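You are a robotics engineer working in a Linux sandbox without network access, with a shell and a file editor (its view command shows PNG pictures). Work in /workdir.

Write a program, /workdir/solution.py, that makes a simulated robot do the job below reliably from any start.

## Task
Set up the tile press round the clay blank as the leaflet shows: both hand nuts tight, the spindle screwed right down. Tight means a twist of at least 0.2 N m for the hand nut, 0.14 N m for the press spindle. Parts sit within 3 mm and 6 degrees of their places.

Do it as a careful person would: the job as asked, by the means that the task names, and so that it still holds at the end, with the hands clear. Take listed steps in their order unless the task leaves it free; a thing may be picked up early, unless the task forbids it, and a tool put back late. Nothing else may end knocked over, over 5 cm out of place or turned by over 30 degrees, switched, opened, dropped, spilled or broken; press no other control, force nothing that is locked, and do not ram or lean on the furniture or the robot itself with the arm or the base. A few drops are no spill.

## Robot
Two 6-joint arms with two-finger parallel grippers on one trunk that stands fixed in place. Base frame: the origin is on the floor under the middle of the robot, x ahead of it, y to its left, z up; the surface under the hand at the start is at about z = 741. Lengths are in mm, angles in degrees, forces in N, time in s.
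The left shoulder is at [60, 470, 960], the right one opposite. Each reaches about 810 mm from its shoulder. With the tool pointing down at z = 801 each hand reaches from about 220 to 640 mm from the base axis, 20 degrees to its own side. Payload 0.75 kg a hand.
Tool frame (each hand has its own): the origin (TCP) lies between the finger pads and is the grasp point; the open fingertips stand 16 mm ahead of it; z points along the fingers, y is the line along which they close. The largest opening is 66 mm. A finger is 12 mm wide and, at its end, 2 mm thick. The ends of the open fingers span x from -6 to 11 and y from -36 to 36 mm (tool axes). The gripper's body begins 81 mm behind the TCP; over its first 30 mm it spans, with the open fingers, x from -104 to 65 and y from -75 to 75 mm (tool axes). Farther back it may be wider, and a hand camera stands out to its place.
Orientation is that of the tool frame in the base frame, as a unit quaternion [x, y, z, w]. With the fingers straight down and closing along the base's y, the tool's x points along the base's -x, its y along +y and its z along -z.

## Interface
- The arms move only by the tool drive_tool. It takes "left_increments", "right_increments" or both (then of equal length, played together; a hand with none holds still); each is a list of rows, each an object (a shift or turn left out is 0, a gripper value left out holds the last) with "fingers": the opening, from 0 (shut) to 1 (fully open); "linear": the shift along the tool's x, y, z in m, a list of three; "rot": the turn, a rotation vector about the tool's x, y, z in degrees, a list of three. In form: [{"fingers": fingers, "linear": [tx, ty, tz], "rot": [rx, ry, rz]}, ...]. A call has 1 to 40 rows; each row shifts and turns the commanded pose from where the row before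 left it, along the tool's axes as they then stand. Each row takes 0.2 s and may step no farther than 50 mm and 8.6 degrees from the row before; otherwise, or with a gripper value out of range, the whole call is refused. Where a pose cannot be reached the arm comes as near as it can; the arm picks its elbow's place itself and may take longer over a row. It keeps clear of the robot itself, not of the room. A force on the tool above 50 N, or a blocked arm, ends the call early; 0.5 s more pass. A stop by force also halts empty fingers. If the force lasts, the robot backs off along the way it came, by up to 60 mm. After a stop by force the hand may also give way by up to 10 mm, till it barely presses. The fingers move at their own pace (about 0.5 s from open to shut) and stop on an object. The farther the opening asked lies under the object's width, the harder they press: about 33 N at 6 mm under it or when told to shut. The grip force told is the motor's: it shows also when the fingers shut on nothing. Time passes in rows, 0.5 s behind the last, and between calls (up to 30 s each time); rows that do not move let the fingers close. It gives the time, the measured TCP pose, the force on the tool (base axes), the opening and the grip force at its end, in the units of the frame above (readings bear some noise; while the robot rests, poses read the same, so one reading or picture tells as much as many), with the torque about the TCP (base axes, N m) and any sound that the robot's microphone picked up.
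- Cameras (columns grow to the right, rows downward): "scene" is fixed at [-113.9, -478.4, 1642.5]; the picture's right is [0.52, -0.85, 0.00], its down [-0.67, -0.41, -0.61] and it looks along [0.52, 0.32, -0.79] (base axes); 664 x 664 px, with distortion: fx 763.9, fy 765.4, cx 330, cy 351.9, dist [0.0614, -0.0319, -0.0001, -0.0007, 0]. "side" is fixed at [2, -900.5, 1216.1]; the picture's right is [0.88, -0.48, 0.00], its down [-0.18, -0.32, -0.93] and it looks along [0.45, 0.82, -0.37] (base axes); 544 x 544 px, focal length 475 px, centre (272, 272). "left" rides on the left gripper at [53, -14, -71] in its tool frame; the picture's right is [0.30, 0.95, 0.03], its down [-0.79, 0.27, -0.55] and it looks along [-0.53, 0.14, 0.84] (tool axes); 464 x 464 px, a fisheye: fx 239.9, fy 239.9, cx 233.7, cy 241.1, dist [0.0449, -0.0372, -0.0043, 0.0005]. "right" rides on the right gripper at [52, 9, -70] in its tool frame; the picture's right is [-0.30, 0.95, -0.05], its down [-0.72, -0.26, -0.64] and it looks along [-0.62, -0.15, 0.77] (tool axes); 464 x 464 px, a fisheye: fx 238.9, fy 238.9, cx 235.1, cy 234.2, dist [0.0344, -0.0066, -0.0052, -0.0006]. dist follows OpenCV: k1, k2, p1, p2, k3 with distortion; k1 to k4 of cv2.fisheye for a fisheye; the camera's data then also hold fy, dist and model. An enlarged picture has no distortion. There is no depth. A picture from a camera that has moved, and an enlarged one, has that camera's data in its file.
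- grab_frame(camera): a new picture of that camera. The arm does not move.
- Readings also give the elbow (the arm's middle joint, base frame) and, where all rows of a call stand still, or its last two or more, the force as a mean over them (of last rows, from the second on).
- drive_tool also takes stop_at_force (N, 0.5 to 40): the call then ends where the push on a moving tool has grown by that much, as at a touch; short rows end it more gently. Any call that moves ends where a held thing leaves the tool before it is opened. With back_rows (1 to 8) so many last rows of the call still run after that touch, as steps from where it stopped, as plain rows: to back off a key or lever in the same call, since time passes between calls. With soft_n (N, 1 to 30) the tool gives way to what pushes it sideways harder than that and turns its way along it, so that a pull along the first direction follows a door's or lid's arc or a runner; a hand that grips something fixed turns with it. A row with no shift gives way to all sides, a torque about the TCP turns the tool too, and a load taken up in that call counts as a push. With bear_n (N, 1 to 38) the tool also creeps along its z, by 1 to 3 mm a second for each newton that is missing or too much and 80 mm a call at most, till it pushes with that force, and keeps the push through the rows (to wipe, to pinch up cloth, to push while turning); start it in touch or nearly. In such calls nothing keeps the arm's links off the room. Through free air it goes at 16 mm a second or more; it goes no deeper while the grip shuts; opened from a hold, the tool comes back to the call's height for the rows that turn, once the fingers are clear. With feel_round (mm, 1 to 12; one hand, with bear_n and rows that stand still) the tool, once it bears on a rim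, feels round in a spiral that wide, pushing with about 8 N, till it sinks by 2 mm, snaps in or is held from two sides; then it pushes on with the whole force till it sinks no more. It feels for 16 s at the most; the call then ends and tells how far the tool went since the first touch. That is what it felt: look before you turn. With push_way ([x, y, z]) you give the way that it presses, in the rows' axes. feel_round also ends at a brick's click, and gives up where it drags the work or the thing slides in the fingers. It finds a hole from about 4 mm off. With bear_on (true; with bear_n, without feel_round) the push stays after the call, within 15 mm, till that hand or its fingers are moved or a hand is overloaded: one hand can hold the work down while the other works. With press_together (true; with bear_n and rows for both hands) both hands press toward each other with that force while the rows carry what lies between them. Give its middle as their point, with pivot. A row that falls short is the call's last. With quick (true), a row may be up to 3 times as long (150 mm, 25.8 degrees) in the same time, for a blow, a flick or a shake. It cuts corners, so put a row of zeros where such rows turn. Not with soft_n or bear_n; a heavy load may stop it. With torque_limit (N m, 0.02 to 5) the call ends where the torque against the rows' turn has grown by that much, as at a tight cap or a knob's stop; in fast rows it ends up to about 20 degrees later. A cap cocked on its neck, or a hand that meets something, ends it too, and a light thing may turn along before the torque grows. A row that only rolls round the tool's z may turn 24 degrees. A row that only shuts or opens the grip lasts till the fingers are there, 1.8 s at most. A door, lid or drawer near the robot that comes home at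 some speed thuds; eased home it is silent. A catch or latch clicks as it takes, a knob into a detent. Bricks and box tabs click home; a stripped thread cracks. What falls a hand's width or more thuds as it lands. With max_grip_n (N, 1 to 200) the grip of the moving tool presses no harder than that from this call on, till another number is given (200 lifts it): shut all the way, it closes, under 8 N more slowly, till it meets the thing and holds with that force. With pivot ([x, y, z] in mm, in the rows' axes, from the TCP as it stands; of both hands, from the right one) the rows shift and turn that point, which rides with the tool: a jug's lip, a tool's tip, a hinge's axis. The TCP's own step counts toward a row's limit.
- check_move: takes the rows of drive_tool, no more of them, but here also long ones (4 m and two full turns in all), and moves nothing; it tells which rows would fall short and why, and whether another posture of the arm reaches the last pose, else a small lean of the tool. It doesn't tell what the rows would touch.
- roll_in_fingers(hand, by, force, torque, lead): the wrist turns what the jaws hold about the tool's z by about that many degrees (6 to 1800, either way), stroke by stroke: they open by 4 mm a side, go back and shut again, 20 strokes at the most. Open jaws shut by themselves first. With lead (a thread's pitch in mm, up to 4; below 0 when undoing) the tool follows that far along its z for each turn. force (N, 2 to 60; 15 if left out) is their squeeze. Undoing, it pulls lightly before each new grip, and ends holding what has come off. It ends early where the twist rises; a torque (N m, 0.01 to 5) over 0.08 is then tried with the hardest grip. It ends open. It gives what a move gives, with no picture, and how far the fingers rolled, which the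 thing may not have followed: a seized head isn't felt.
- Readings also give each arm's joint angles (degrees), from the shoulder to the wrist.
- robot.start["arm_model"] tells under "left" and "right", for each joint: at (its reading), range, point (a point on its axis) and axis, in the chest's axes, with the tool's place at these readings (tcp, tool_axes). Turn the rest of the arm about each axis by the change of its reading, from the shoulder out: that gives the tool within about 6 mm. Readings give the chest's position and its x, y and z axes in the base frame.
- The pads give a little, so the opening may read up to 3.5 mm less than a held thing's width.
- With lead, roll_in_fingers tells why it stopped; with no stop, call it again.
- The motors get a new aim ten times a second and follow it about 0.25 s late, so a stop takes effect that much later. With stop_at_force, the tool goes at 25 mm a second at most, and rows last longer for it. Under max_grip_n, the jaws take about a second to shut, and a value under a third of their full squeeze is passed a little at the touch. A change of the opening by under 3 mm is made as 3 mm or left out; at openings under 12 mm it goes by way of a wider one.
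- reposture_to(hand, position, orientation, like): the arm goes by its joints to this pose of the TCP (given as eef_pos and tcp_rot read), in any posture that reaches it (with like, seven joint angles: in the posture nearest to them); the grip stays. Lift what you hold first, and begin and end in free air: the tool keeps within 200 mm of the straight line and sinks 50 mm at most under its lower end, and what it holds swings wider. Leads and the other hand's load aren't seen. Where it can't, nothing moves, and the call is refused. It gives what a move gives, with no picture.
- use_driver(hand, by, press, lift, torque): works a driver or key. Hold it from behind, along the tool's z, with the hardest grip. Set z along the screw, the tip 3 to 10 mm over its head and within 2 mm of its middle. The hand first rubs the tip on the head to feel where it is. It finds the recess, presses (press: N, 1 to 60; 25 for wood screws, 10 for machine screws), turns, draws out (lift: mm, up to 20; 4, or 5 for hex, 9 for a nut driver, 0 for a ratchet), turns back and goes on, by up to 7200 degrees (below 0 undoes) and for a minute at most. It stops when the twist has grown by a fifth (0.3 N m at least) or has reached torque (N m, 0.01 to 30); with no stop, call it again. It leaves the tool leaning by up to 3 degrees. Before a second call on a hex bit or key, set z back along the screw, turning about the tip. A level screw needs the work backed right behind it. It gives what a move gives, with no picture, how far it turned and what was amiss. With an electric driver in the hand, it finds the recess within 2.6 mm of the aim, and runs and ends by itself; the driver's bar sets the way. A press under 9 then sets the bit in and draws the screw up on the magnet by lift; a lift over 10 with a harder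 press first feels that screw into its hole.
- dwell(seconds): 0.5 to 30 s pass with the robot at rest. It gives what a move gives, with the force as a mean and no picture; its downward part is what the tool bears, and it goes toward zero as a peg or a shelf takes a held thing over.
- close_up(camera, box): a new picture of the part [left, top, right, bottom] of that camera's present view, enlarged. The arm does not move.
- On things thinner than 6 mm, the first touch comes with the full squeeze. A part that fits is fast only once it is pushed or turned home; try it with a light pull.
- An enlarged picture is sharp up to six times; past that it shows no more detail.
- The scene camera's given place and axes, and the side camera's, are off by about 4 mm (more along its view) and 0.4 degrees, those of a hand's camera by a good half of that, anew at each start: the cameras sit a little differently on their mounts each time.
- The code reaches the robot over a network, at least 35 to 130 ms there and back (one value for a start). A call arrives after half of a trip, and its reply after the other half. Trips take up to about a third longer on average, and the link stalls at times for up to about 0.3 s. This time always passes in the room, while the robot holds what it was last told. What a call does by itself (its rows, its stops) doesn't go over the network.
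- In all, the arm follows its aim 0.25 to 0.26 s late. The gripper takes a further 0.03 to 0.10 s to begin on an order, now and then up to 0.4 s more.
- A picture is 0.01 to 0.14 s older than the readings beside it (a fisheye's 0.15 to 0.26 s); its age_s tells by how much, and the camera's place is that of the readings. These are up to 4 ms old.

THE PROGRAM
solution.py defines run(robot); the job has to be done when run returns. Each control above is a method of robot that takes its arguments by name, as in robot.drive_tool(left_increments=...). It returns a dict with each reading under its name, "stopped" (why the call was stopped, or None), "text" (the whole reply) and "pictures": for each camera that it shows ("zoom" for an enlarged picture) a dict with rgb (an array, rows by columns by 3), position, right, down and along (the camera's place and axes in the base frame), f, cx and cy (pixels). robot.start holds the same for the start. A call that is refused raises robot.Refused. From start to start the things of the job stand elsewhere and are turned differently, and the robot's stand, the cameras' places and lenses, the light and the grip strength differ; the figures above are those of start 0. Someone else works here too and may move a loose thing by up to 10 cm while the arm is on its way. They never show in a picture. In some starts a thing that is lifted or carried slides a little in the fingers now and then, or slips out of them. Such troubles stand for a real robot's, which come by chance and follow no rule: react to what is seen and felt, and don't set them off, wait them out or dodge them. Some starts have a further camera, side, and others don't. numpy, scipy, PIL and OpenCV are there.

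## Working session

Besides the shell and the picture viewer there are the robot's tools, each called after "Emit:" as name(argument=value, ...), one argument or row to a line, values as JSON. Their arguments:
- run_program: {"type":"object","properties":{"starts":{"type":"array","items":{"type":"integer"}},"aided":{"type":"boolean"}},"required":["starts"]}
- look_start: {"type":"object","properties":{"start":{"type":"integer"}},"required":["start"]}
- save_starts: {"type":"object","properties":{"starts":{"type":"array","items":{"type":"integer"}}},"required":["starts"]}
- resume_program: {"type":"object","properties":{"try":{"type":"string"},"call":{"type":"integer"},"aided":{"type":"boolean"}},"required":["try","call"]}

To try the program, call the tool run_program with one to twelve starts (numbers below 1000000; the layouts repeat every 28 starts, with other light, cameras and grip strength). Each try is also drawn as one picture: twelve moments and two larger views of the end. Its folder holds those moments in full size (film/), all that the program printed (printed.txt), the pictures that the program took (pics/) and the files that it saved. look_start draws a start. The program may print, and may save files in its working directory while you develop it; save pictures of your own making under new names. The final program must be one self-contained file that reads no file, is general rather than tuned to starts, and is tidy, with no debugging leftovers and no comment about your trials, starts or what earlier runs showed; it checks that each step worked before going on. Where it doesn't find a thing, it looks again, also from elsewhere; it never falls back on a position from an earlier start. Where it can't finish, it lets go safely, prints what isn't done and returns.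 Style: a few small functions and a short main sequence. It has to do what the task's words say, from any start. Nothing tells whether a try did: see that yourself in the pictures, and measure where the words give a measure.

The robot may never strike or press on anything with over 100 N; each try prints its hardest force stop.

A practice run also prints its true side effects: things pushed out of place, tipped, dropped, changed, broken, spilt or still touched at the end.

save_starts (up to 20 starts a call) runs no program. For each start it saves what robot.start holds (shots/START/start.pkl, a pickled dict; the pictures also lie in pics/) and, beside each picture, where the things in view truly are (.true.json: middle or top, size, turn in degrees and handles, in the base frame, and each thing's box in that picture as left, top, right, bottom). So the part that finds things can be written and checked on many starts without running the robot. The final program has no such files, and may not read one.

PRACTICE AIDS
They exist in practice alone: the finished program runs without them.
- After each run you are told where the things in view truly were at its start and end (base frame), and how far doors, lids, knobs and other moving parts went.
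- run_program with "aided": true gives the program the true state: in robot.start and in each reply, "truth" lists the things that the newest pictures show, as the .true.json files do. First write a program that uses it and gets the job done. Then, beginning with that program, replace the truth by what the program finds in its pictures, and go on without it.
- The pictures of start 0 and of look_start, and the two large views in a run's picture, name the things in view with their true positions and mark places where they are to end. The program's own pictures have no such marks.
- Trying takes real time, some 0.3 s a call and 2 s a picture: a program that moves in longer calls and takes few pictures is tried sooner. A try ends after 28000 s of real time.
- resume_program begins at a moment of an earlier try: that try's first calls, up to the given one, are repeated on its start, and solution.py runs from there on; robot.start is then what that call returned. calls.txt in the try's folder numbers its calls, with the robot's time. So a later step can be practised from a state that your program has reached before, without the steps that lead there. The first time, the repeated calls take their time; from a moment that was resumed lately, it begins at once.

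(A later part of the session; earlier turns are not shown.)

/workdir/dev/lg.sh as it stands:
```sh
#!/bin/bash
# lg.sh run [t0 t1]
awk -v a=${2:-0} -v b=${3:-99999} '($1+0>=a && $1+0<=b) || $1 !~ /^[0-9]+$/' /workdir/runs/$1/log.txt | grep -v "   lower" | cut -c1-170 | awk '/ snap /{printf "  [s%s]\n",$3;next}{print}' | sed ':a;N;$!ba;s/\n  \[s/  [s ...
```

Emit:
resume_program(
  try="054_start219",
  call=579,
)

```text
start 219: the program ran to its end; ended at 1448 s after 223 calls; force stops 0; side effects: none; picture: runs/058_start219/film.png
truly, at the start (base frame, mm): press base middle [429.0, 12.0, 790.0], turned -174.0 degrees; guide pin middle [347.0, 275.0, 757.0], turned -55.0 degrees; guide pin middle [329.0, 242.0, 757.0], turned 39.0 degrees; flower die middle [499.0, 134.0, 737.0], turned 170.0 degrees; tile mould middle [543.0, 247.0, 740.0], turned 55.0 degrees; clay blank middle [284.0, -209.0, 736.0], turned 50.0 degrees; square punch middle [391.0, -83.0, 744.0], turned -52.0 degrees; press crossbar middle [270.0, 50.0, 740.0], turned -103.0 degrees; hand nut middle [273.0, 310.0, 739.0], turned 105.0 degrees; hand nut middle [332.0, -258.0, 739.0], turned -44.0 degrees; press spindle middle [397.0, -299.0, 746.0], turned -147.0 degrees; pin holder middle [338.0, 258.0, 740.0], turned -119.0 degrees; spindle holder middle [448.0, -243.0, 750.0], turned -115.0 degrees; leaflet middle [740.0, -65.0, 870.0], turned -94.0 degrees
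truly, at the end (base frame, mm): press base middle [396.0, 89.0, 790.0], turned -135.0 degrees; guide pin middle [421.0, 114.0, 760.0], turned 169.0 degrees; guide pin middle [371.0, 64.0, 760.0], turned 80.0 degrees; flower die middle [397.0, 89.0, 758.0], turned 45.0 degrees; tile mould middle [396.0, 88.0, 770.0], turned 45.0 degrees; clay blank middle [396.0, 90.0, 769.0], turned -45.0 degrees; square punch middle [397.0, 89.0, 787.0], turned -45.0 degrees; press crossbar middle [396.0, 89.0, 831.0], turned 45.0 degrees; hand nut middle [346.0, 39.0, 844.0], turned -41.0 degrees; hand nut middle [445.0, 139.0, 844.0], turned 180.0 degrees; press spindle middle [396.0, 89.0, 838.0], turned 50.0 degrees; pin holder middle [337.0, 259.0, 740.0], turned -120.0 degrees; spindle holder middle [449.0, -242.0, 750.0], turned -114.0 degrees; leaflet middle [740.0, -65.0, 870.0], turned -94.0 degrees
Trying again, as the right arm was stopped: stopped in row 7 (right hand): the held thing left the tool; the commanded pose is now the measured one.
Trying again, as the left arm was stopped: stopped in row 8 (left hand): the held thing left the tool; the commanded pose is now the measured one.
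```

```bash
cd /workdir; dev/lg.sh 058_start219 0 1370 | cut -c1-165; sed -n '/^def put/,/^def shoves/p;/^def lay_down/,/^def still_holds/p' src/80_handle.py
```

```text
991 search spindle 170 [ 72.95 0.39 179.96 0.57 0.13 0.28 55.03 0.35 72.1 0.37 179.36 0.54 3.11 0.31 73.58 0.31] [s1]
991 plan spindle 5.1 now 0.41 direct 1000.31 arm 1 via [ 410. -120. 801.29] lean 5.04 5.0 w 44.88
1040 locate spindle 0.67 [ 0.9 0.13 -1.27 0.1 0.14 -1. ] [s2]
1044 locate spindle 0.55 [-0.01 0.04 0.17 -0.03 -0.07 -2.85] [s3]
1051 locate spindle 0.34 [-0.13 0.31 -0.08 -0.01 0.08 1.07] [s4]
1051 pick spindle off [-0.25 0.1 1.47 0.22 0. 0.13]
1053 gripped 42.8 44.88 33.3
1055 TROUBLE the right arm was stopped: stopped in row 7 (right hand): the held thing left the tool; the commanded pose is now the measured one
1063 hold spindle 0.15 [ 0.3 -0.18 0.03 0.32 0.04 0.12] 0.36 [ 4.08 0.33 6.86 0.23 -13.5 -0.12] [s5]
1076 locate spindle 0.76 [ 6.51 1.83 3.31 -0.17 0.05 -2.46] [s6]
1093 search spindle 170 [ 73.01 0.28 179.87 0.64 0.01 0.24 54.94 0.25 107.21 0.27 180. 0. 3.3 0.19 101.75 0.39 179.82 0.55] [s7]
1093 plan spindle 4.65 now 0.02 direct 1000.31 arm 1 via [ 395. -120. 801.29] lean 5.09 5.0 w 44.88
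1139 locate spindle 0.59 [ 0.71 0.69 -0.5 -0.04 0.1 2.47] [s8]
1143 locate spindle 0.6 [ 0.18 0.14 1.45 -0.08 -0.03 1.17] [s9]
1148 locate spindle 0.51 [ 0.68 0.11 0.66 -0.07 0.13 0.4 ] [s10]
1148 pick spindle off [-0.59 0.44 1.31 0.15 0.19 0.11]
1150 gripped 43.0 44.88 33.2
1160 hold spindle 0.29 [-0.38 0.1 0.12 -0.41 -0.36 -0.31] 0.47 [-2.62 -0.26 -4.31 -0.04 -3.07 0.3 ] [s11]
1168 locate spindle 0.66 [-0.65 2.91 2.54 -0.16 0.21 -2.75] [s12]
1168 plan spindle 3.87 now 1.23 direct 1000.31 arm 0 via [370.03 215.03 731.37] lean 54.97 52.0 w 44.88
1208 locate spindle 0.59 [ 0.39 -1.94 -2.97 -0.08 -0.09 -1.15] [s13]
1213 locate spindle 0.5 [ 0.54 -0.6 -0.62 -0.13 0.08 -0.93] [s14]
1220 locate spindle 0.57 [-0.89 1.25 0.15 0.01 0.04 0.15] [s15]
1220 pick spindle off [-1.65 -0.04 -0.59 0.03 0.27 0.18]
1222 gripped 43.5 44.88 32.8
1232 hold spindle 0.43 [-0.08 -0.08 -0.07 -0.12 -0. 0.5 ] 0.63 [-3.97 0.2 2.49 0.03 -1.84 0.43] [s16]
1240 locate spindle 0.59 [-1.06 -0.72 -1.07 -0.05 0.05 -2.04] [s17]
1240 plan spindle 1.21 now 0.73 direct 1.21 arm 0 goal [395. 89. 806.53] lean 49.13 25.0 w 44.88
1249 locate spindle 0.65 [-2.11 -2.13 -0.2 -0.17 0.18 -0.06] [s18]
1252 locate spindle 0.64 [-0.29 0.08 0.67 -0.09 0.1 -0.05] [s19]
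1255 locate spindle 0.6 [ 0.4 -0.24 0.66 0.01 -0.01 0.51] [s20]
1255 pick spindle off [-0.31 0.71 2.15 0.23 0.14 0.27]
1257 gripped 43.2 44.88 32.9
1261 TROUBLE the left arm was stopped: stopped in row 8 (left hand): the held thing left the tool; the commanded pose is now the measured one
1276 locate base 0.63 [0.11 0.38 0.68 0.03 0.12 0.5 ] [s21]
1276 locate base 0.62 [-0.26 -0.57 0.49 0.04 0.05 -0.25] [s22]
1276 search spindle 170 [ 73.07 0.65 179.91 0.32 0. 0.26 55.01 0.49 74.5 0.58 178.15 0.3 0.21 0.16 74.45 0.57 73.07 0. 0.19 0.01] [s23]
1276 plan spindle 1.32 now 0.85 direct 1.32 arm 0 goal [395.09 88.71 807.7 ] lean 49.12 24.81 w 44.88
1300 locate spindle 0.72 [-0.92 -0.67 -0.97 -0.05 0.11 0.56] [s24]
1304 locate spindle 0.71 [ 0.07 0.2 0.97 -0.05 0.13 0.12] [s25]
1309 locate spindle 0.64 [ 0.04 0.19 0.63 -0.03 0.07 -0.1 ] [s26]
1309 pick spindle off [-0.26 -0.29 0.32 0.08 0.15 -0.21]
1310 gripped 43.2 44.88 32.9
1318 hold spindle 0.6 [ 0.09 0.07 0.07 0.16 0.24 -0.27] 0.6 [ 0.09 0.07 0.07 0.16 0.24 -0.27] [s27]
1318 locate base 0.67 [-0.03 0.46 -0.37 0.07 -0.09 -0.05] [s28]
1322 lined 28.42 [-0.82 1.1 34.59 -0.08 0.26 -0.13] [-0.1 -0.5 1. ]
1326 felt {'seconds': np.float64(3.786494464000001)} [ 0.02 -0.48 -1.84 -0.46 0.22 0.26] [-2.4 2.6 8. ] 
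1327 locate base 0.63 [-0.19 -0.14 0.02 -0.08 0.14 0.1 ] [s29]
1327 seen [ 0.05 -0.45 -1.86 -0.5 0.06 0.16]
1333 locate base 0.63 [-0.31 0.2 -0.02 0.1 -0.01 -0.01] [s30]
1333 mounted spindle 0.62 [-0.3 -0.21 -3.14 0.06 1.22 -0.04] [s31]
1340 locate base 0.61 [ 0.87 -0.77 -0.28 -0.03 -0.35 -0.14] [s32]
1342 locate base 0.6 [ 0.06 -0.17 -0.1 -0.01 0.03 -0. ] [s33]
1342 knob [-0.05 -0.28 -0.66 0.02 -0.01 2.05] hand [-0.26 0.68 32.12 0.32 0.11 -2.03] [s34]
1350 stroke 308.74 9.44 0.0 [-0.14 0.15 0.02] [-2.6 3. 1.4] 43.0
1355 locate base 0.57 [-0.11 0.09 0.51 -0.03 0.23 0.01] [s35]
1355 knob [ 0.05 -0.24 -0.79 -0.07 -0.01 1.22] hand [-0.51 1.56 -2.43 0.25 0.14 -1.47] [s36]
1362 stroke 298.75 8.16 0.0 [0.06 0. 0.03] [ 2. -2.4 0.5] 43.2
1368 locate base 0.59 [-0.04 0.08 0.07 0.08 0.02 0.03] [s37]
1368 knob [-0.01 -0.12 -0.37 0.03 -0. 3.79] hand [-0.67 1.44 -5.67 0.15 0.52 -3.93] [s38]
def put(bench, arm, frame, sag=0.0):
    """Lays the load on the table. One that may hang lower than thought, by up to sag, is let down by touch."""
    part = arm.load
    bench.travel(arm, shift(z=25 + sag) @ frame @ inv(arm.hold), 20 + sag)
    measure_hold(arm)
    arm.lower(shift(z=9 + sag) @ frame @ inv(arm.hold), 5.0)
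    if sag:
        arm.bear(3.5, sag / 13 + 1.6)
    else:
        arm.line(shift(z=-3) @ frame @ inv(arm.hold), 4)
    part.frame = frame
    let_go(arm)
    if bench.locate(arm.look(), part) < SURE:
        raise Trouble(f"the {part.kind} did not stay where it was laid")
    part.nests["laid"] = part.frame


def shoves(bench, part):
def lay_down(bench, arm):
    """Lays the load on any free spot: the way it usually lies, or else with the hand upright.
    A tall part may have slid down between the fingers."""
    part = arm.load
    above = apply(arm.tool() @ arm.hold, part.shape.points)[:, 2].max() - (arm.tool() @ TIP)[2, 3]
    arm.rise(50, 5)
    for rests in (part.may_rest(), [part.lying(DOWN @ pose(axes=arm.hold[:3, :3]))]):
        frames = np.reshape(free_poses(bench, part, 400, rests), (-1, 1, 4, 4)) @ np.array(part.twins)
        tools = frames.reshape(-1, 4, 4) @ inv(arm.hold)
        costs = pose_costs(bench, arm, tools, opening_for(arm.value("opening")), crowding(bench, part))
        costs += brink_costs(bench, tools[:, :3, 3])
        if costs.min(initial=NEVER) < NEVER:
            return put(bench, arm, tools[costs.argmin()] @ arm.hold, min(above, 55) * (above > 15))


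def still_holds(arm):
```

```bash
cd /workdir; dev/final.sh; cp solution.py old/final_059.py
```

```text
1936 lines; longest 132
leftovers []
unused set()
undefined set()
long calibrate_arms 26
unused in visible {'blockers', 'eye'}
```

Emit:
run_program(
  starts=[221,222,223,224,225,226,227,228,229],
)

```text
start 221: the program ran to its end; ended at 1116 s after 670 calls; force stops 0; side effects: none; picture: runs/059_start221/film.png
truly, at the start (base frame, mm): press base middle [469.0, -118.0, 804.0], turned -17.0 degrees; guide pin middle [339.0, 152.0, 770.0], turned 53.0 degrees; guide pin middle [349.0, 115.0, 770.0], turned -58.0 degrees; flower die middle [661.0, 229.0, 749.0], turned 103.0 degrees; tile mould middle [546.0, 74.0, 753.0], turned -148.0 degrees; clay blank middle [406.0, 227.0, 749.0], turned 33.0 degrees; square punch middle [355.0, -246.0, 757.0], turned 171.0 degrees; press crossbar middle [325.0, -90.0, 752.0], turned 84.0 degrees; hand nut middle [292.0, -249.0, 751.0], turned 79.0 degrees; hand nut middle [436.0, -247.0, 751.0], turned -85.0 degrees; press spindle middle [576.0, -347.0, 759.0], turned 166.0 degrees; pin holder middle [344.0, 134.0, 753.0], turned -75.0 degrees; spindle holder middle [537.0, -294.0, 763.0], turned -50.0 degrees
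truly, at the end (base frame, mm): press base middle [387.0, -27.0, 804.0], turned -42.0 degrees; guide pin middle [359.0, -3.0, 773.0], turned 149.0 degrees; guide pin middle [414.0, -52.0, 773.0], turned -31.0 degrees; flower die middle [387.0, -28.0, 771.0], turned -42.0 degrees; tile mould middle [387.0, -28.0, 783.0], turned -41.0 degrees; clay blank middle [386.0, -29.0, 782.0], turned 139.0 degrees; square punch middle [387.0, -28.0, 801.0], turned -41.0 degrees; press crossbar middle [387.0, -28.0, 846.0], turned 138.0 degrees; hand nut middle [333.0, 21.0, 860.0], turned -142.0 degrees; hand nut middle [441.0, -75.0, 860.0], turned -140.0 degrees; press spindle middle [387.0, -28.0, 854.0], turned 119.0 degrees; folded orange t-shirt middle [454.0, 569.0, 773.0]; folded orange t-shirt middle [447.0, 565.0, 753.0]
The press is set up.

start 222: the program ran to its end; ended at 1683 s after 1002 calls; force stops 0; side effects: none; picture: runs/059_start222/film.png
truly, at the start (base frame, mm): press base middle [594.0, 15.0, 806.0], turned 43.0 degrees; guide pin middle [349.0, 109.0, 774.0], turned -71.0 degrees; guide pin middle [362.0, 74.0, 774.0], turned -71.0 degrees; flower die middle [651.0, 207.0, 753.0], turned 96.0 degrees; tile mould middle [466.0, 251.0, 757.0], turned 5.0 degrees; clay blank middle [536.0, -214.0, 752.0], turned -35.0 degrees; square punch middle [387.0, -205.0, 760.0], turned 163.0 degrees; press crossbar middle [421.0, -59.0, 756.0], turned -117.0 degrees; hand nut middle [348.0, 199.0, 755.0], turned 124.0 degrees; hand nut middle [441.0, -320.0, 755.0], turned 125.0 degrees; press spindle middle [621.0, -135.0, 762.0], turned -7.0 degrees; pin holder middle [355.0, 91.0, 757.0], turned -71.0 degrees; spindle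 holder middle [637.0, -241.0, 780.0], turned -29.0 degrees; folded orange t-shirt middle [446.0, 500.0, 777.0]; folded orange t-shirt middle [437.0, 499.0, 757.0]
truly, at the end (base frame, mm): press base middle [412.0, 227.0, 806.0], turned 112.0 degrees; guide pin middle [398.0, 260.0, 776.0], turned -125.0 degrees; guide pin middle [425.0, 194.0, 776.0], turned 22.0 degrees; flower die middle [411.0, 227.0, 774.0], turned -68.0 degrees; tile mould middle [411.0, 227.0, 786.0], turned -68.0 degrees; clay blank middle [412.0, 227.0, 785.0], turned -158.0 degrees; square punch middle [412.0, 227.0, 804.0], turned -158.0 degrees; press crossbar middle [412.0, 227.0, 847.0], turned -68.0 degrees; hand nut middle [438.0, 161.0, 861.0], turned 128.0 degrees; hand nut middle [385.0, 292.0, 861.0], turned 79.0 degrees; press spindle middle [412.0, 227.0, 855.0], turned -146.0 degrees; folded orange t-shirt middle [446.0, 500.0, 777.0]; folded orange t-shirt middle [437.0, 499.0, 757.0]
Trying again, as the die is not where it was.
Trying again, as the right arm was stopped: stopped in row 7 (right hand): the held thing left the tool; the commanded pose is now the measured one.
Trying again, as the right arm was stopped: stopped in row 2 (right hand): the held thing left the tool; the commanded pose is now the measured one.
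Trying again, as the right arm was stopped: stopped in row 7 (right hand): the held thing left the tool; the commanded pose is now the measured one.
The press is set up.

start 223: the program ran to its end; ended at 942 s after 614 calls; force stops 0; side effects: none; picture: runs/059_start223/film.png
truly, at the start (base frame, mm): press base middle [485.0, 206.0, 809.0], turned 67.0 degrees; guide pin middle [324.0, 218.0, 776.0], turned -112.0 degrees; guide pin middle [339.0, 182.0, 776.0], turned -175.0 degrees; flower die middle [581.0, 447.0, 755.0], turned -57.0 degrees; tile mould middle [618.0, 213.0, 758.0], turned -119.0 degrees; clay blank middle [439.0, 379.0, 754.0], turned 167.0 degrees; square punch middle [612.0, 77.0, 762.0], turned -36.0 degrees; press crossbar middle [407.0, -12.0, 758.0], turned -89.0 degrees; hand nut middle [310.0, -55.0, 756.0], turned -7.0 degrees; hand nut middle [444.0, -142.0, 756.0], turned -85.0 degrees; press spindle middle [541.0, -173.0, 764.0], turned -9.0 degrees; spindle holder middle [554.0, -97.0, 782.0], turned -145.0 degrees; pin holder middle [331.0, 200.0, 758.0], turned -67.0 degrees
truly, at the end (base frame, mm): press base middle [485.0, 206.0, 809.0], turned 67.0 degrees; guide pin middle [499.0, 240.0, 779.0], turned 80.0 degrees; guide pin middle [471.0, 173.0, 779.0], turned -169.0 degrees; flower die middle [485.0, 206.0, 776.0], turned -113.0 degrees; tile mould middle [485.0, 206.0, 788.0], turned -113.0 degrees; clay blank middle [485.0, 207.0, 788.0], turned 157.0 degrees; square punch middle [485.0, 206.0, 807.0], turned -113.0 degrees; press crossbar middle [485.0, 206.0, 851.0], turned -113.0 degrees; hand nut middle [456.0, 140.0, 865.0], turned -89.0 degrees; hand nut middle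 [513.0, 273.0, 865.0], turned -89.0 degrees; press spindle middle [485.0, 206.0, 859.0], turned 58.0 degrees; folded orange t-shirt middle [443.0, 731.0, 778.0]; folded orange t-shirt middle [443.0, 723.0, 758.0]; pin holder middle [331.0, 201.0, 758.0], turned -67.0 degrees
The press is set up.

start 224: the program ran to its end; ended at 1319 s after 773 calls; force stops 0; side effects: none; picture: runs/059_start224/film.png
truly, at the start (base frame, mm): press base middle [530.0, -102.0, 799.0], turned 172.0 degrees; guide pin middle [388.0, -100.0, 767.0], turned -105.0 degrees; guide pin middle [362.0, -126.0, 767.0], turned 76.0 degrees; flower die middle [413.0, 75.0, 747.0], turned 64.0 degrees; tile mould middle [474.0, 247.0, 750.0], turned 147.0 degrees; clay blank middle [409.0, -344.0, 746.0], turned 69.0 degrees; square punch middle [566.0, -225.0, 754.0], turned -171.0 degrees; press crossbar middle [409.0, -240.0, 750.0], turned -163.0 degrees; hand nut middle [277.0, -315.0, 748.0], turned 38.0 degrees; hand nut middle [303.0, 222.0, 748.0], turned 13.0 degrees; press spindle middle [658.0, -397.0, 756.0], turned 157.0 degrees; pin holder middle [375.0, -113.0, 750.0], turned -134.0 degrees; spindle holder middle [516.0, -387.0, 760.0], turned -62.0 degrees; leaflet middle [769.0, -45.0, 884.0], turned -96.0 degrees
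truly, at the end (base frame, mm): press base middle [398.0, -224.0, 799.0], turned -158.0 degrees; guide pin middle [365.0, -236.0, 770.0], turned -35.0 degrees; guide pin middle [431.0, -211.0, 770.0], turned 113.0 degrees; flower die middle [399.0, -224.0, 767.0], turned -158.0 degrees; tile mould middle [399.0, -224.0, 779.0], turned -159.0 degrees; clay blank middle [398.0, -224.0, 779.0], turned -158.0 degrees; square punch middle [398.0, -224.0, 797.0], turned -159.0 degrees; press crossbar middle [399.0, -224.0, 841.0], turned -159.0 degrees; hand nut middle [463.0, -198.0, 854.0], turned -74.0 degrees; hand nut middle [332.0, -250.0, 854.0], turned 109.0 degrees; press spindle middle [399.0, -224.0, 848.0], turned -117.0 degrees; folded orange t-shirt middle [407.0, 430.0, 770.0]; folded orange t-shirt middle [403.0, 422.0, 750.0]; spindle holder middle [516.0, -387.0, 760.0], turned -62.0 degrees
The press is set up.

start 225: the program ran to its end; ended at 931 s after 570 calls; force stops 0; side effects: none; picture: runs/059_start225/film.png
truly, at the start (base frame, mm): press base middle [492.0, 138.0, 806.0], turned -41.0 degrees; guide pin middle [290.0, 263.0, 773.0], turned 55.0 degrees; guide pin middle [298.0, 226.0, 773.0], turned -46.0 degrees; flower die middle [365.0, 464.0, 753.0], turned -167.0 degrees; tile mould middle [476.0, 347.0, 756.0], turned -17.0 degrees; clay blank middle [360.0, 368.0, 752.0], turned -114.0 degrees; square punch middle [503.0, -29.0, 760.0], turned 32.0 degrees; press crossbar middle [321.0, 99.0, 756.0], turned -77.0 degrees; hand nut middle [336.0, -95.0, 754.0], turned -5.0 degrees; hand nut middle [354.0, -140.0, 754.0], turned -66.0 degrees; press spindle middle [418.0, -134.0, 762.0], turned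 156.0 degrees; spindle holder middle [551.0, -127.0, 766.0], turned -71.0 degrees; pin holder middle [294.0, 245.0, 756.0], turned -78.0 degrees
truly, at the end (base frame, mm): press base middle [420.0, 237.0, 806.0], turned -50.0 degrees; guide pin middle [443.0, 209.0, 776.0], turned 10.0 degrees; flower die middle [421.0, 236.0, 774.0], turned 130.0 degrees; tile mould middle [421.0, 237.0, 785.0], turned -50.0 degrees; clay blank middle [421.0, 236.0, 785.0], turned -50.0 degrees; square punch middle [420.0, 236.0, 803.0], turned -50.0 degrees; press crossbar middle [420.0, 236.0, 847.0], turned -50.0 degrees; hand nut middle [465.0, 182.0, 861.0], turned 109.0 degrees; hand nut middle [375.0, 291.0, 861.0], turned -163.0 degrees; press spindle middle [420.0, 236.0, 855.0], turned 164.0 degrees; folded orange t-shirt middle [413.0, 669.0, 777.0]; folded orange t-shirt middle [405.0, 667.0, 757.0]; pin holder middle [294.0, 244.0, 756.0], turned -78.0 degrees
Trying again, as the mould is not where it was.
The press is set up.

start 226: the program ran to its end; ended at 977 s after 620 calls; force stops 0; side effects: none; picture: runs/059_start226/film.png
truly, at the start (base frame, mm): press base middle [516.0, 187.0, 809.0], turned -8.0 degrees; guide pin middle [341.0, 418.0, 775.0], turned -4.0 degrees; guide pin middle [359.0, 383.0, 775.0], turned 127.0 degrees; flower die middle [640.0, 383.0, 754.0], turned 45.0 degrees; tile mould middle [484.0, 373.0, 757.0], turned 30.0 degrees; clay blank middle [412.0, 478.0, 753.0], turned 66.0 degrees; square punch middle [429.0, -41.0, 761.0], turned 175.0 degrees; press crossbar middle [351.0, 140.0, 757.0], turned 101.0 degrees; hand nut middle [413.0, 23.0, 755.0], turned -125.0 degrees; hand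 nut middle [320.0, -68.0, 755.0], turned 172.0 degrees; press spindle middle [548.0, 27.0, 763.0], turned 160.0 degrees; spindle holder middle [542.0, -77.0, 767.0], turned -122.0 degrees; pin holder middle [350.0, 401.0, 757.0], turned -62.0 degrees
truly, at the end (base frame, mm): press base middle [397.0, 211.0, 809.0], turned -9.0 degrees; guide pin middle [360.0, 217.0, 778.0], turned 49.0 degrees; guide pin middle [434.0, 205.0, 778.0], turned 2.0 degrees; flower die middle [397.0, 211.0, 775.0], turned 171.0 degrees; tile mould middle [397.0, 211.0, 788.0], turned 171.0 degrees; clay blank middle [397.0, 211.0, 787.0], turned 171.0 degrees; square punch middle [396.0, 212.0, 806.0], turned -99.0 degrees; press crossbar middle [398.0, 210.0, 852.0], turned 171.0 degrees; hand nut middle [324.0, 222.0, 866.0], turned -83.0 degrees; hand nut middle [470.0, 199.0, 866.0], turned -37.0 degrees; press spindle middle [398.0, 210.0, 860.0], turned 102.0 degrees; pin holder middle [348.0, 401.0, 757.0], turned -62.0 degrees; folded orange t-shirt middle [519.0, 708.0, 777.0]; folded orange t-shirt middle [519.0, 699.0, 757.0]
Trying again, as the left arm was stopped: stopped in row 4 (left hand): the held thing left the tool; the commanded pose is now the measured one.
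The press is set up.

start 227: the program ran to its end; ended at 1477 s after 889 calls; force stops 0; side effects: none; picture: runs/059_start227/film.png
truly, at the start (base frame, mm): press base middle [555.0, -120.0, 795.0], turned -96.0 degrees; guide pin middle [291.0, 84.0, 762.0], turned -90.0 degrees; guide pin middle [291.0, 46.0, 762.0], turned -90.0 degrees; flower die middle [529.0, 296.0, 742.0], turned 129.0 degrees; tile mould middle [525.0, 63.0, 745.0], turned 100.0 degrees; clay blank middle [443.0, 156.0, 741.0], turned 9.0 degrees; square punch middle [375.0, -147.0, 749.0], turned -99.0 degrees; press crossbar middle [345.0, -21.0, 744.0], turned 169.0 degrees; hand nut middle [373.0, -309.0, 743.0], turned -158.0 degrees; hand nut middle [292.0, -273.0, 743.0], turned 108.0 degrees; press spindle middle [456.0, -324.0, 751.0], turned -104.0 degrees; pin holder middle [291.0, 65.0, 745.0], turned -90.0 degrees; spindle holder middle [538.0, -291.0, 754.0], turned -134.0 degrees; leaflet middle [760.0, 68.0, 878.0], turned -84.0 degrees
truly, at the end (base frame, mm): press base middle [367.0, -193.0, 795.0], turned -138.0 degrees; guide pin middle [341.0, -218.0, 765.0], turned 73.0 degrees; guide pin middle [395.0, -169.0, 765.0], turned -107.0 degrees; flower die middle [369.0, -193.0, 763.0], turned -138.0 degrees; tile mould middle [368.0, -194.0, 774.0], turned 42.0 degrees; clay blank middle [371.0, -194.0, 774.0], turned -48.0 degrees; square punch middle [368.0, -193.0, 793.0], turned 42.0 degrees; press crossbar middle [368.0, -192.0, 837.0], turned 42.0 degrees; hand nut middle [420.0, -145.0, 851.0], turned -119.0 degrees; hand nut middle [315.0, -241.0, 851.0], turned 150.0 degrees; press spindle middle [368.0, -192.0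, 844.0], turned 161.0 degrees; folded orange t-shirt middle [436.0, 509.0, 765.0]; folded orange t-shirt middle [428.0, 507.0, 745.0]
Trying again, as something has been moved where the base is to go.
Trying again, as something has been moved where the die is to go.
Trying again, as the nut does not sit in its place.
The press is set up.

start 228: the program ran to its end; ended at 1154 s after 658 calls; force stops 0; side effects: none; picture: runs/059_start228/film.png
truly, at the start (base frame, mm): press base middle [411.0, 57.0, 794.0], turned 114.0 degrees; guide pin middle [256.0, 241.0, 761.0], turned -128.0 degrees; guide pin middle [270.0, 206.0, 761.0], turned -109.0 degrees; flower die middle [468.0, 279.0, 741.0], turned 65.0 degrees; tile mould middle [570.0, 84.0, 744.0], turned -163.0 degrees; clay blank middle [433.0, 434.0, 740.0], turned -168.0 degrees; square punch middle [580.0, -144.0, 748.0], turned 172.0 degrees; press crossbar middle [253.0, -94.0, 744.0], turned 104.0 degrees; hand nut middle [334.0, -119.0, 742.0], turned -103.0 degrees; hand nut middle [354.0, -233.0, 742.0], turned -85.0 degrees; press spindle middle [490.0, -192.0, 750.0], turned 139.0 degrees; pin holder middle [263.0, 224.0, 744.0], turned -68.0 degrees; spindle holder middle [498.0, -137.0, 754.0], turned -100.0 degrees; leaflet middle [772.0, 43.0, 873.0], turned -89.0 degrees
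truly, at the end (base frame, mm): press base middle [362.0, 38.0, 794.0], turned 87.0 degrees; guide pin middle [359.0, 2.0, 764.0], turned -60.0 degrees; guide pin middle [364.0, 73.0, 764.0], turned 97.0 degrees; flower die middle [361.0, 38.0, 762.0], turned -94.0 degrees; tile mould middle [362.0, 38.0, 773.0], turned 87.0 degrees; clay blank middle [360.0, 38.0, 773.0], turned 176.0 degrees; square punch middle [362.0, 39.0, 791.0], turned 177.0 degrees; press crossbar middle [362.0, 39.0, 835.0], turned 87.0 degrees; hand nut middle [366.0, 108.0, 849.0], turned -144.0 degrees; hand nut middle [358.0, -33.0, 849.0], turned -139.0 degrees; press spindle middle [362.0, 39.0, 843.0], turned -120.0 degrees; folded orange t-shirt middle [357.0, 632.0, 764.0]; folded orange t-shirt middle [353.0, 625.0, 744.0]; pin holder middle [260.0, 226.0, 744.0], turned -68.0 degrees
The press is set up.

start 229: the program ran to its end; ended at 1146 s after 667 calls; force stops 0; side effects: none; picture: runs/059_start229/film.png
truly, at the start (base frame, mm): press base middle [496.0, 100.0, 791.0], turned -155.0 degrees; guide pin middle [280.0, 278.0, 758.0], turned -81.0 degrees; guide pin middle [286.0, 240.0, 758.0], turned -81.0 degrees; flower die middle [551.0, 248.0, 737.0], turned -70.0 degrees; tile mould middle [411.0, 235.0, 740.0], turned 159.0 degrees; clay blank middle [364.0, 333.0, 736.0], turned -90.0 degrees; square punch middle [354.0, -100.0, 744.0], turned -172.0 degrees; press crossbar middle [314.0, 89.0, 740.0], turned 81.0 degrees; hand nut middle [408.0, -55.0, 738.0], turned -67.0 degrees; hand nut middle [423.0, -130.0, 738.0], turned 50.0 degrees; press spindle middle [588.0, -60.0, 746.0], turned 4.0 degrees; pin holder middle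 [283.0, 259.0, 740.0], turned -81.0 degrees; spindle holder middle [518.0, -111.0, 764.0], turned -43.0 degrees
truly, at the end (base frame, mm): press base middle [347.0, 123.0, 791.0], turned 167.0 degrees; guide pin middle [311.0, 131.0, 761.0], turned -109.0 degrees; guide pin middle [382.0, 115.0, 761.0], turned 43.0 degrees; flower die middle [346.0, 122.0, 758.0], turned -13.0 degrees; tile mould middle [346.0, 123.0, 770.0], turned 167.0 degrees; clay blank middle [347.0, 122.0, 770.0], turned -103.0 degrees; square punch middle [346.0, 123.0, 789.0], turned -13.0 degrees; press crossbar middle [346.0, 123.0, 833.0], turned 167.0 degrees; hand nut middle [277.0, 139.0, 847.0], turned -79.0 degrees; hand nut middle [418.0, 107.0, 847.0], turned -167.0 degrees; press spindle middle [346.0, 123.0, 841.0], turned -93.0 degrees; folded orange t-shirt middle [400.0, 717.0, 760.0]; pin holder middle [282.0, 259.0, 740.0], turned -81.0 degrees; folded orange t-shirt middle [400.0, 708.0, 740.0]
Trying again, as the die is not where it was.
The press is set up.
```

```bash
cd /workdir; cmp solution.py old/final_059.py && echo same; grep -h "mounted clay" runs/04[4-9]*/log.txt runs/05[23]*/log.txt | sed 's/.*clay//; s/[][]/ /g' | awk '{printf "%.1f,%.1f ",$2,$3}'; echo; cat dev/t_clay.py | head -40; python - <<'E'
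import glob,cv2,numpy as np,re,json,os
for run in('059_start227',):
    fs=sorted(glob.glob(f'runs/{run}/pics/*.png'),key=lambda f:int(os.path.basename(f).split('_')[0]))
    print(' '.join(os.path.basename(f)[:-4] for f in fs if 'zoom' in f))
fs=sorted(glob.glob('runs/059_start225/pics/*left.png'),key=lambda f:int(os.path.basename(f).split('_')[0]))
print(' '.join(os.path.basename(f)[:3] for f in fs)); print(sorted(glob.glob('runs/059_start225/pics/*zoom.png')))
E
```

```text
same
-1.0,-1.3 -0.6,0.8 0.7,0.3 0.1,-0.1 -0.4,0.8 -0.3,1.4 -0.3,0.1 -0.1,0.1 -0.2,-0.3 0.3,-0.5 0.2,1.0 0.6,-0.8 -0.7,-0.1 -0.9,0.4 -0.0,0.4 0.1,-0.4 -0.4,-0.7 0.0,-0.6 0.1,-0.7 0.1,-0.1 0.1,0.1 -1.0,1.2 0.7,-0.4 -0.4,1.4 0.8,-0.4 -0.0,1.3 0.3,0.6 0.8,0.8 0.8,0.4 -1.0,-2.2 0.2,0.4 0.5,-1.4 -0.6,-0.6 -0.1,0.2 0.2,0.2 0.1,-0.4 -0.0,-0.4 0.3,1.1 -0.7,-0.1 -0.4,1.2 -0.4,1.0 -0.8,-0.3 0.1,-0.2 -0.3,-1.2 -1.5,0.4 0.2,0.8 0.6,-0.6 -0.2,0.3 -0.9,0.9 -0.5,-0.4 
exec(open('/workdir/dev/off.py').read())
quiet(); ims=[]
T={'047':{167:(-2,0),169:(-1,-1),176:(-1,-1),175:(0,-2),174:(2,-1),165:(0,1)},'044':{152:(0,-1),153:(0,1),154:(1,0),155:(0,-1),156:(2,0),157:(2,-1),158:(1,0),159:(1,0),160:(-1,0)}}
for pre in T:
  for s,t in T[pre].items():
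    run=f'{pre}_start{s}'; b=off_bench(run); S=snaps(run)
    rec=[r for r in S if r['tag']=='mounted' and any(k=='clay' and pl is not None for k,f,pl in r['state']['parts'])][0]
    v=snap_view(b,rec); p=b.all('clay')[0]
    bf,_=fit([v],b.base.alone,b.base.frame,(3,3,3,1,1,3),2,b.solids([b.base])); pl=bf@p.place
    c=apply(pl,Z*11*b.scale); grid=c+ground_grid((-38,-38),(38,38),.25,0)
    im=v.colours(grid)[0][...,::-1].astype(float); im=np.uint8(np.clip(im*130/im.mean(),0,255)).copy()
    for off,col in((np.zeros(2),(0,255,0)),):
        for q in apply(pl,at_height(rect(43,43)*b.scale,11*b.scale)): cv2.drawMarker(im,tuple(int(round(x)) for x in ((q-c)[:2]+off+38)[::-1]*4),col,0,24,1)
    cv2.putText(im,f'{s} down{t[0]} right{t[1]}',(4,14),0,.5,(0,255,255),1); ims.append(im)
cv2.imwrite('/tmp/m.png',np.vstack([np.hstack(ims[i:i+5]) for i in range(0,15,5)]))
006_zoom 034_zoom 087_zoom 233_zoom 264_zoom 444_zoom 467_zoom 497_zoom 587_zoom 691_zoom 704_zoom 740_zoom
000 005 009 014 018 021 025 029 065 068 074 077 081 095 099 104 107 110 117 122 126 131 134 137 145 152 156 160 164 167 172 173 178 182 187 193 196 201 204 207 213 214 219 223 228 231 234 240 247 251 254 258 265 271 275 276 280 283 286 292 293 300 305 309 313 316 322 329 333 337 341 348 356 362 368 375 381 387 401 406 409 416 424 428 432 435 443 449 455 462 468 474 480 525 528 534 539 540 546 550 554 557 566 572 578 585 591 597 604
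['runs/059_start225/pics/006_zoom.png', 'runs/059_start225/pics/035_zoom.png', 'runs/059_start225/pics/116_zoom.png', 'runs/059_start225/pics/144_zoom.png', 'runs/059_start225/pics/239_zoom.png', 'runs/059_start225/pics/264_zoom.png', 'runs/059_start225/pics/321_zoom.png', 'runs/059_start225/pics/415_zoom.png']
```

View /workdir/runs/059_start225/film.png

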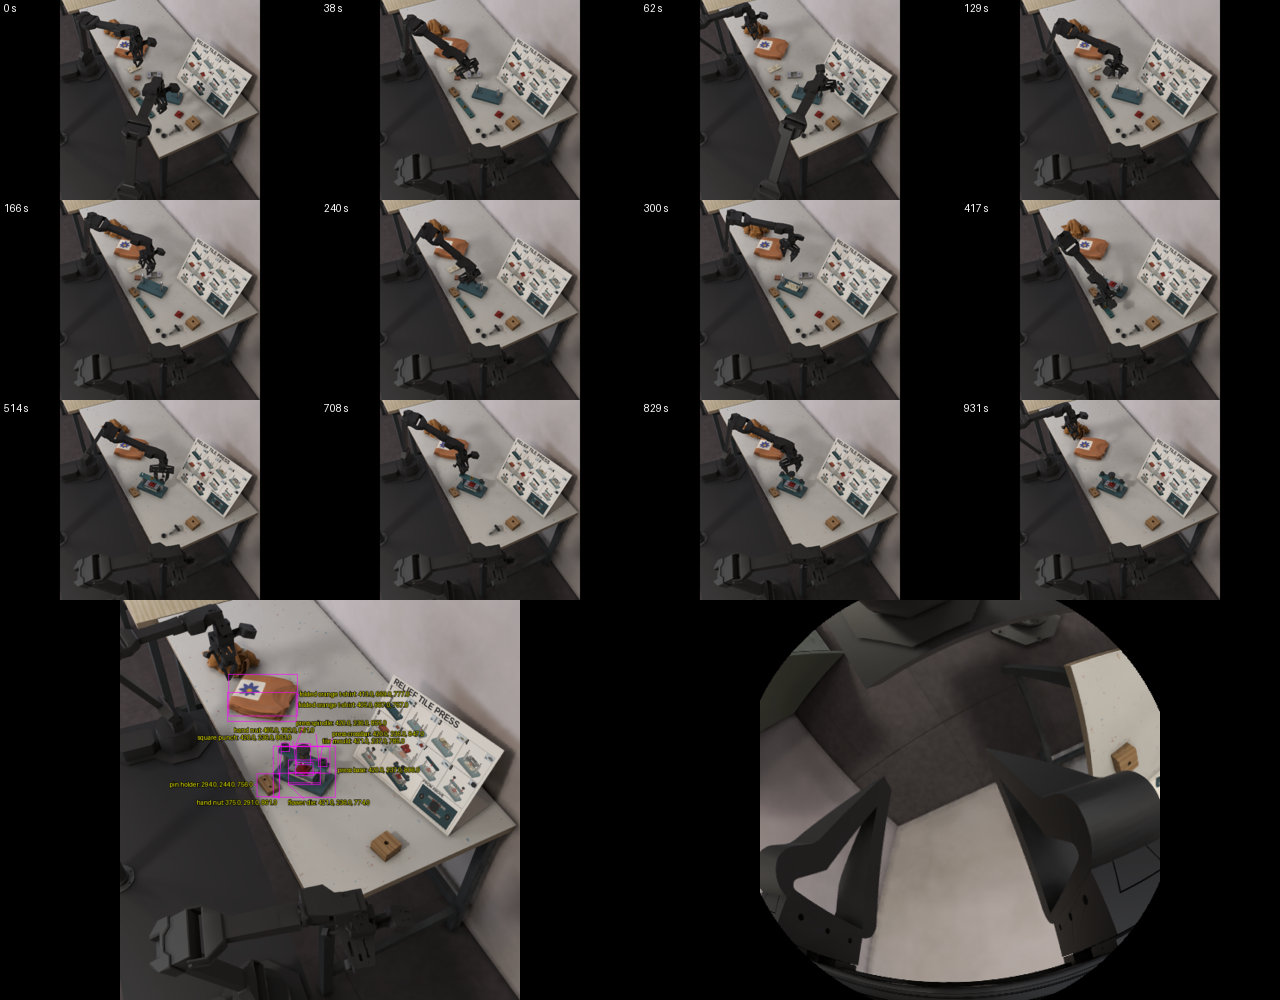

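```bash
cd /workdir; python - <<'E'
import glob,cv2,numpy as np,os
n=lambda f:int(os.path.basename(f).split('_')[0])
a=[f for f in sorted(glob.glob('runs/059_start225/pics/*.png'),key=n) if n(f) in(271,300)]
b=[f for f in sorted(glob.glob('runs/059_start227/pics/*.png'),key=n) if 466<=n(f)<=530]
print([os.path.basename(f) for f in b]); b=[f for f in b if not 478<n(f)<497][:10]
ims=[]
for f in a+b:
    im=cv2.imread(f); im=cv2.resize(im if 'zoom' in f else im[20:340,72:392],(420,420),interpolation=cv2.INTER_CUBIC); im=np.uint8(np.clip(im*(110/im.mean()),0,255)); cv2.putText(im,f[14:],(4,16),0,.55,(0,255,255),1); ims.append(im)
while len(ims)%4: ims.append(0*ims[0])
cv2.imwrite('/tmp/m.png',np.vstack([np.hstack(ims[i:i+4]) for i in range(0,len(ims),4)]))
E
```

```text
['467_zoom.png', '468_right.png', '480_right.png', '484_right.png', '488_right.png', '492_right.png', '497_zoom.png', '498_right.png', '507_right.png', '511_right.png', '512_right.png', '518_left.png', '521_left.png', '525_left.png', '528_left.png']
```

View /tmp/m.png

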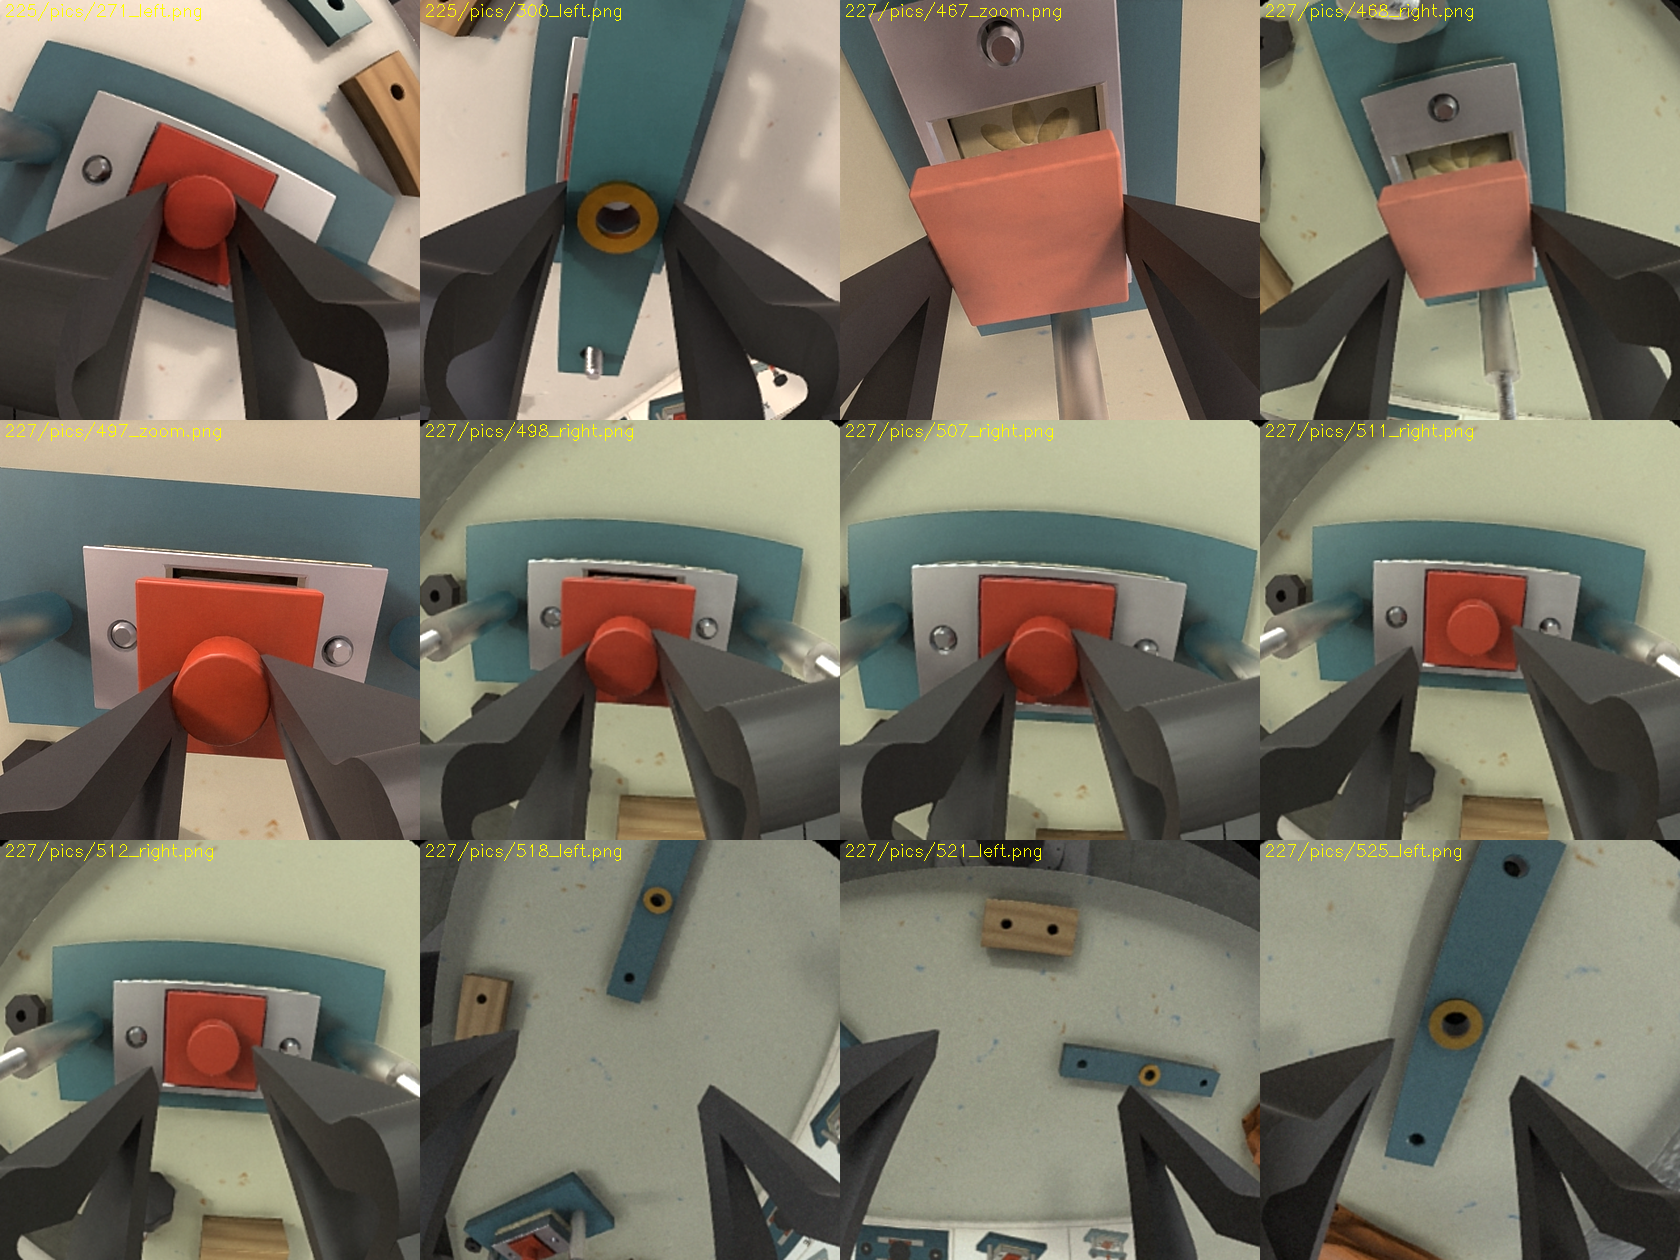

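Emit:
save_starts(
  starts=[227],
)

```text
shots/227: start.pkl, pics/000_scene.true.json, pics/000_right.true.json, pics/000_left.true.json, pics/000_side.true.json
```

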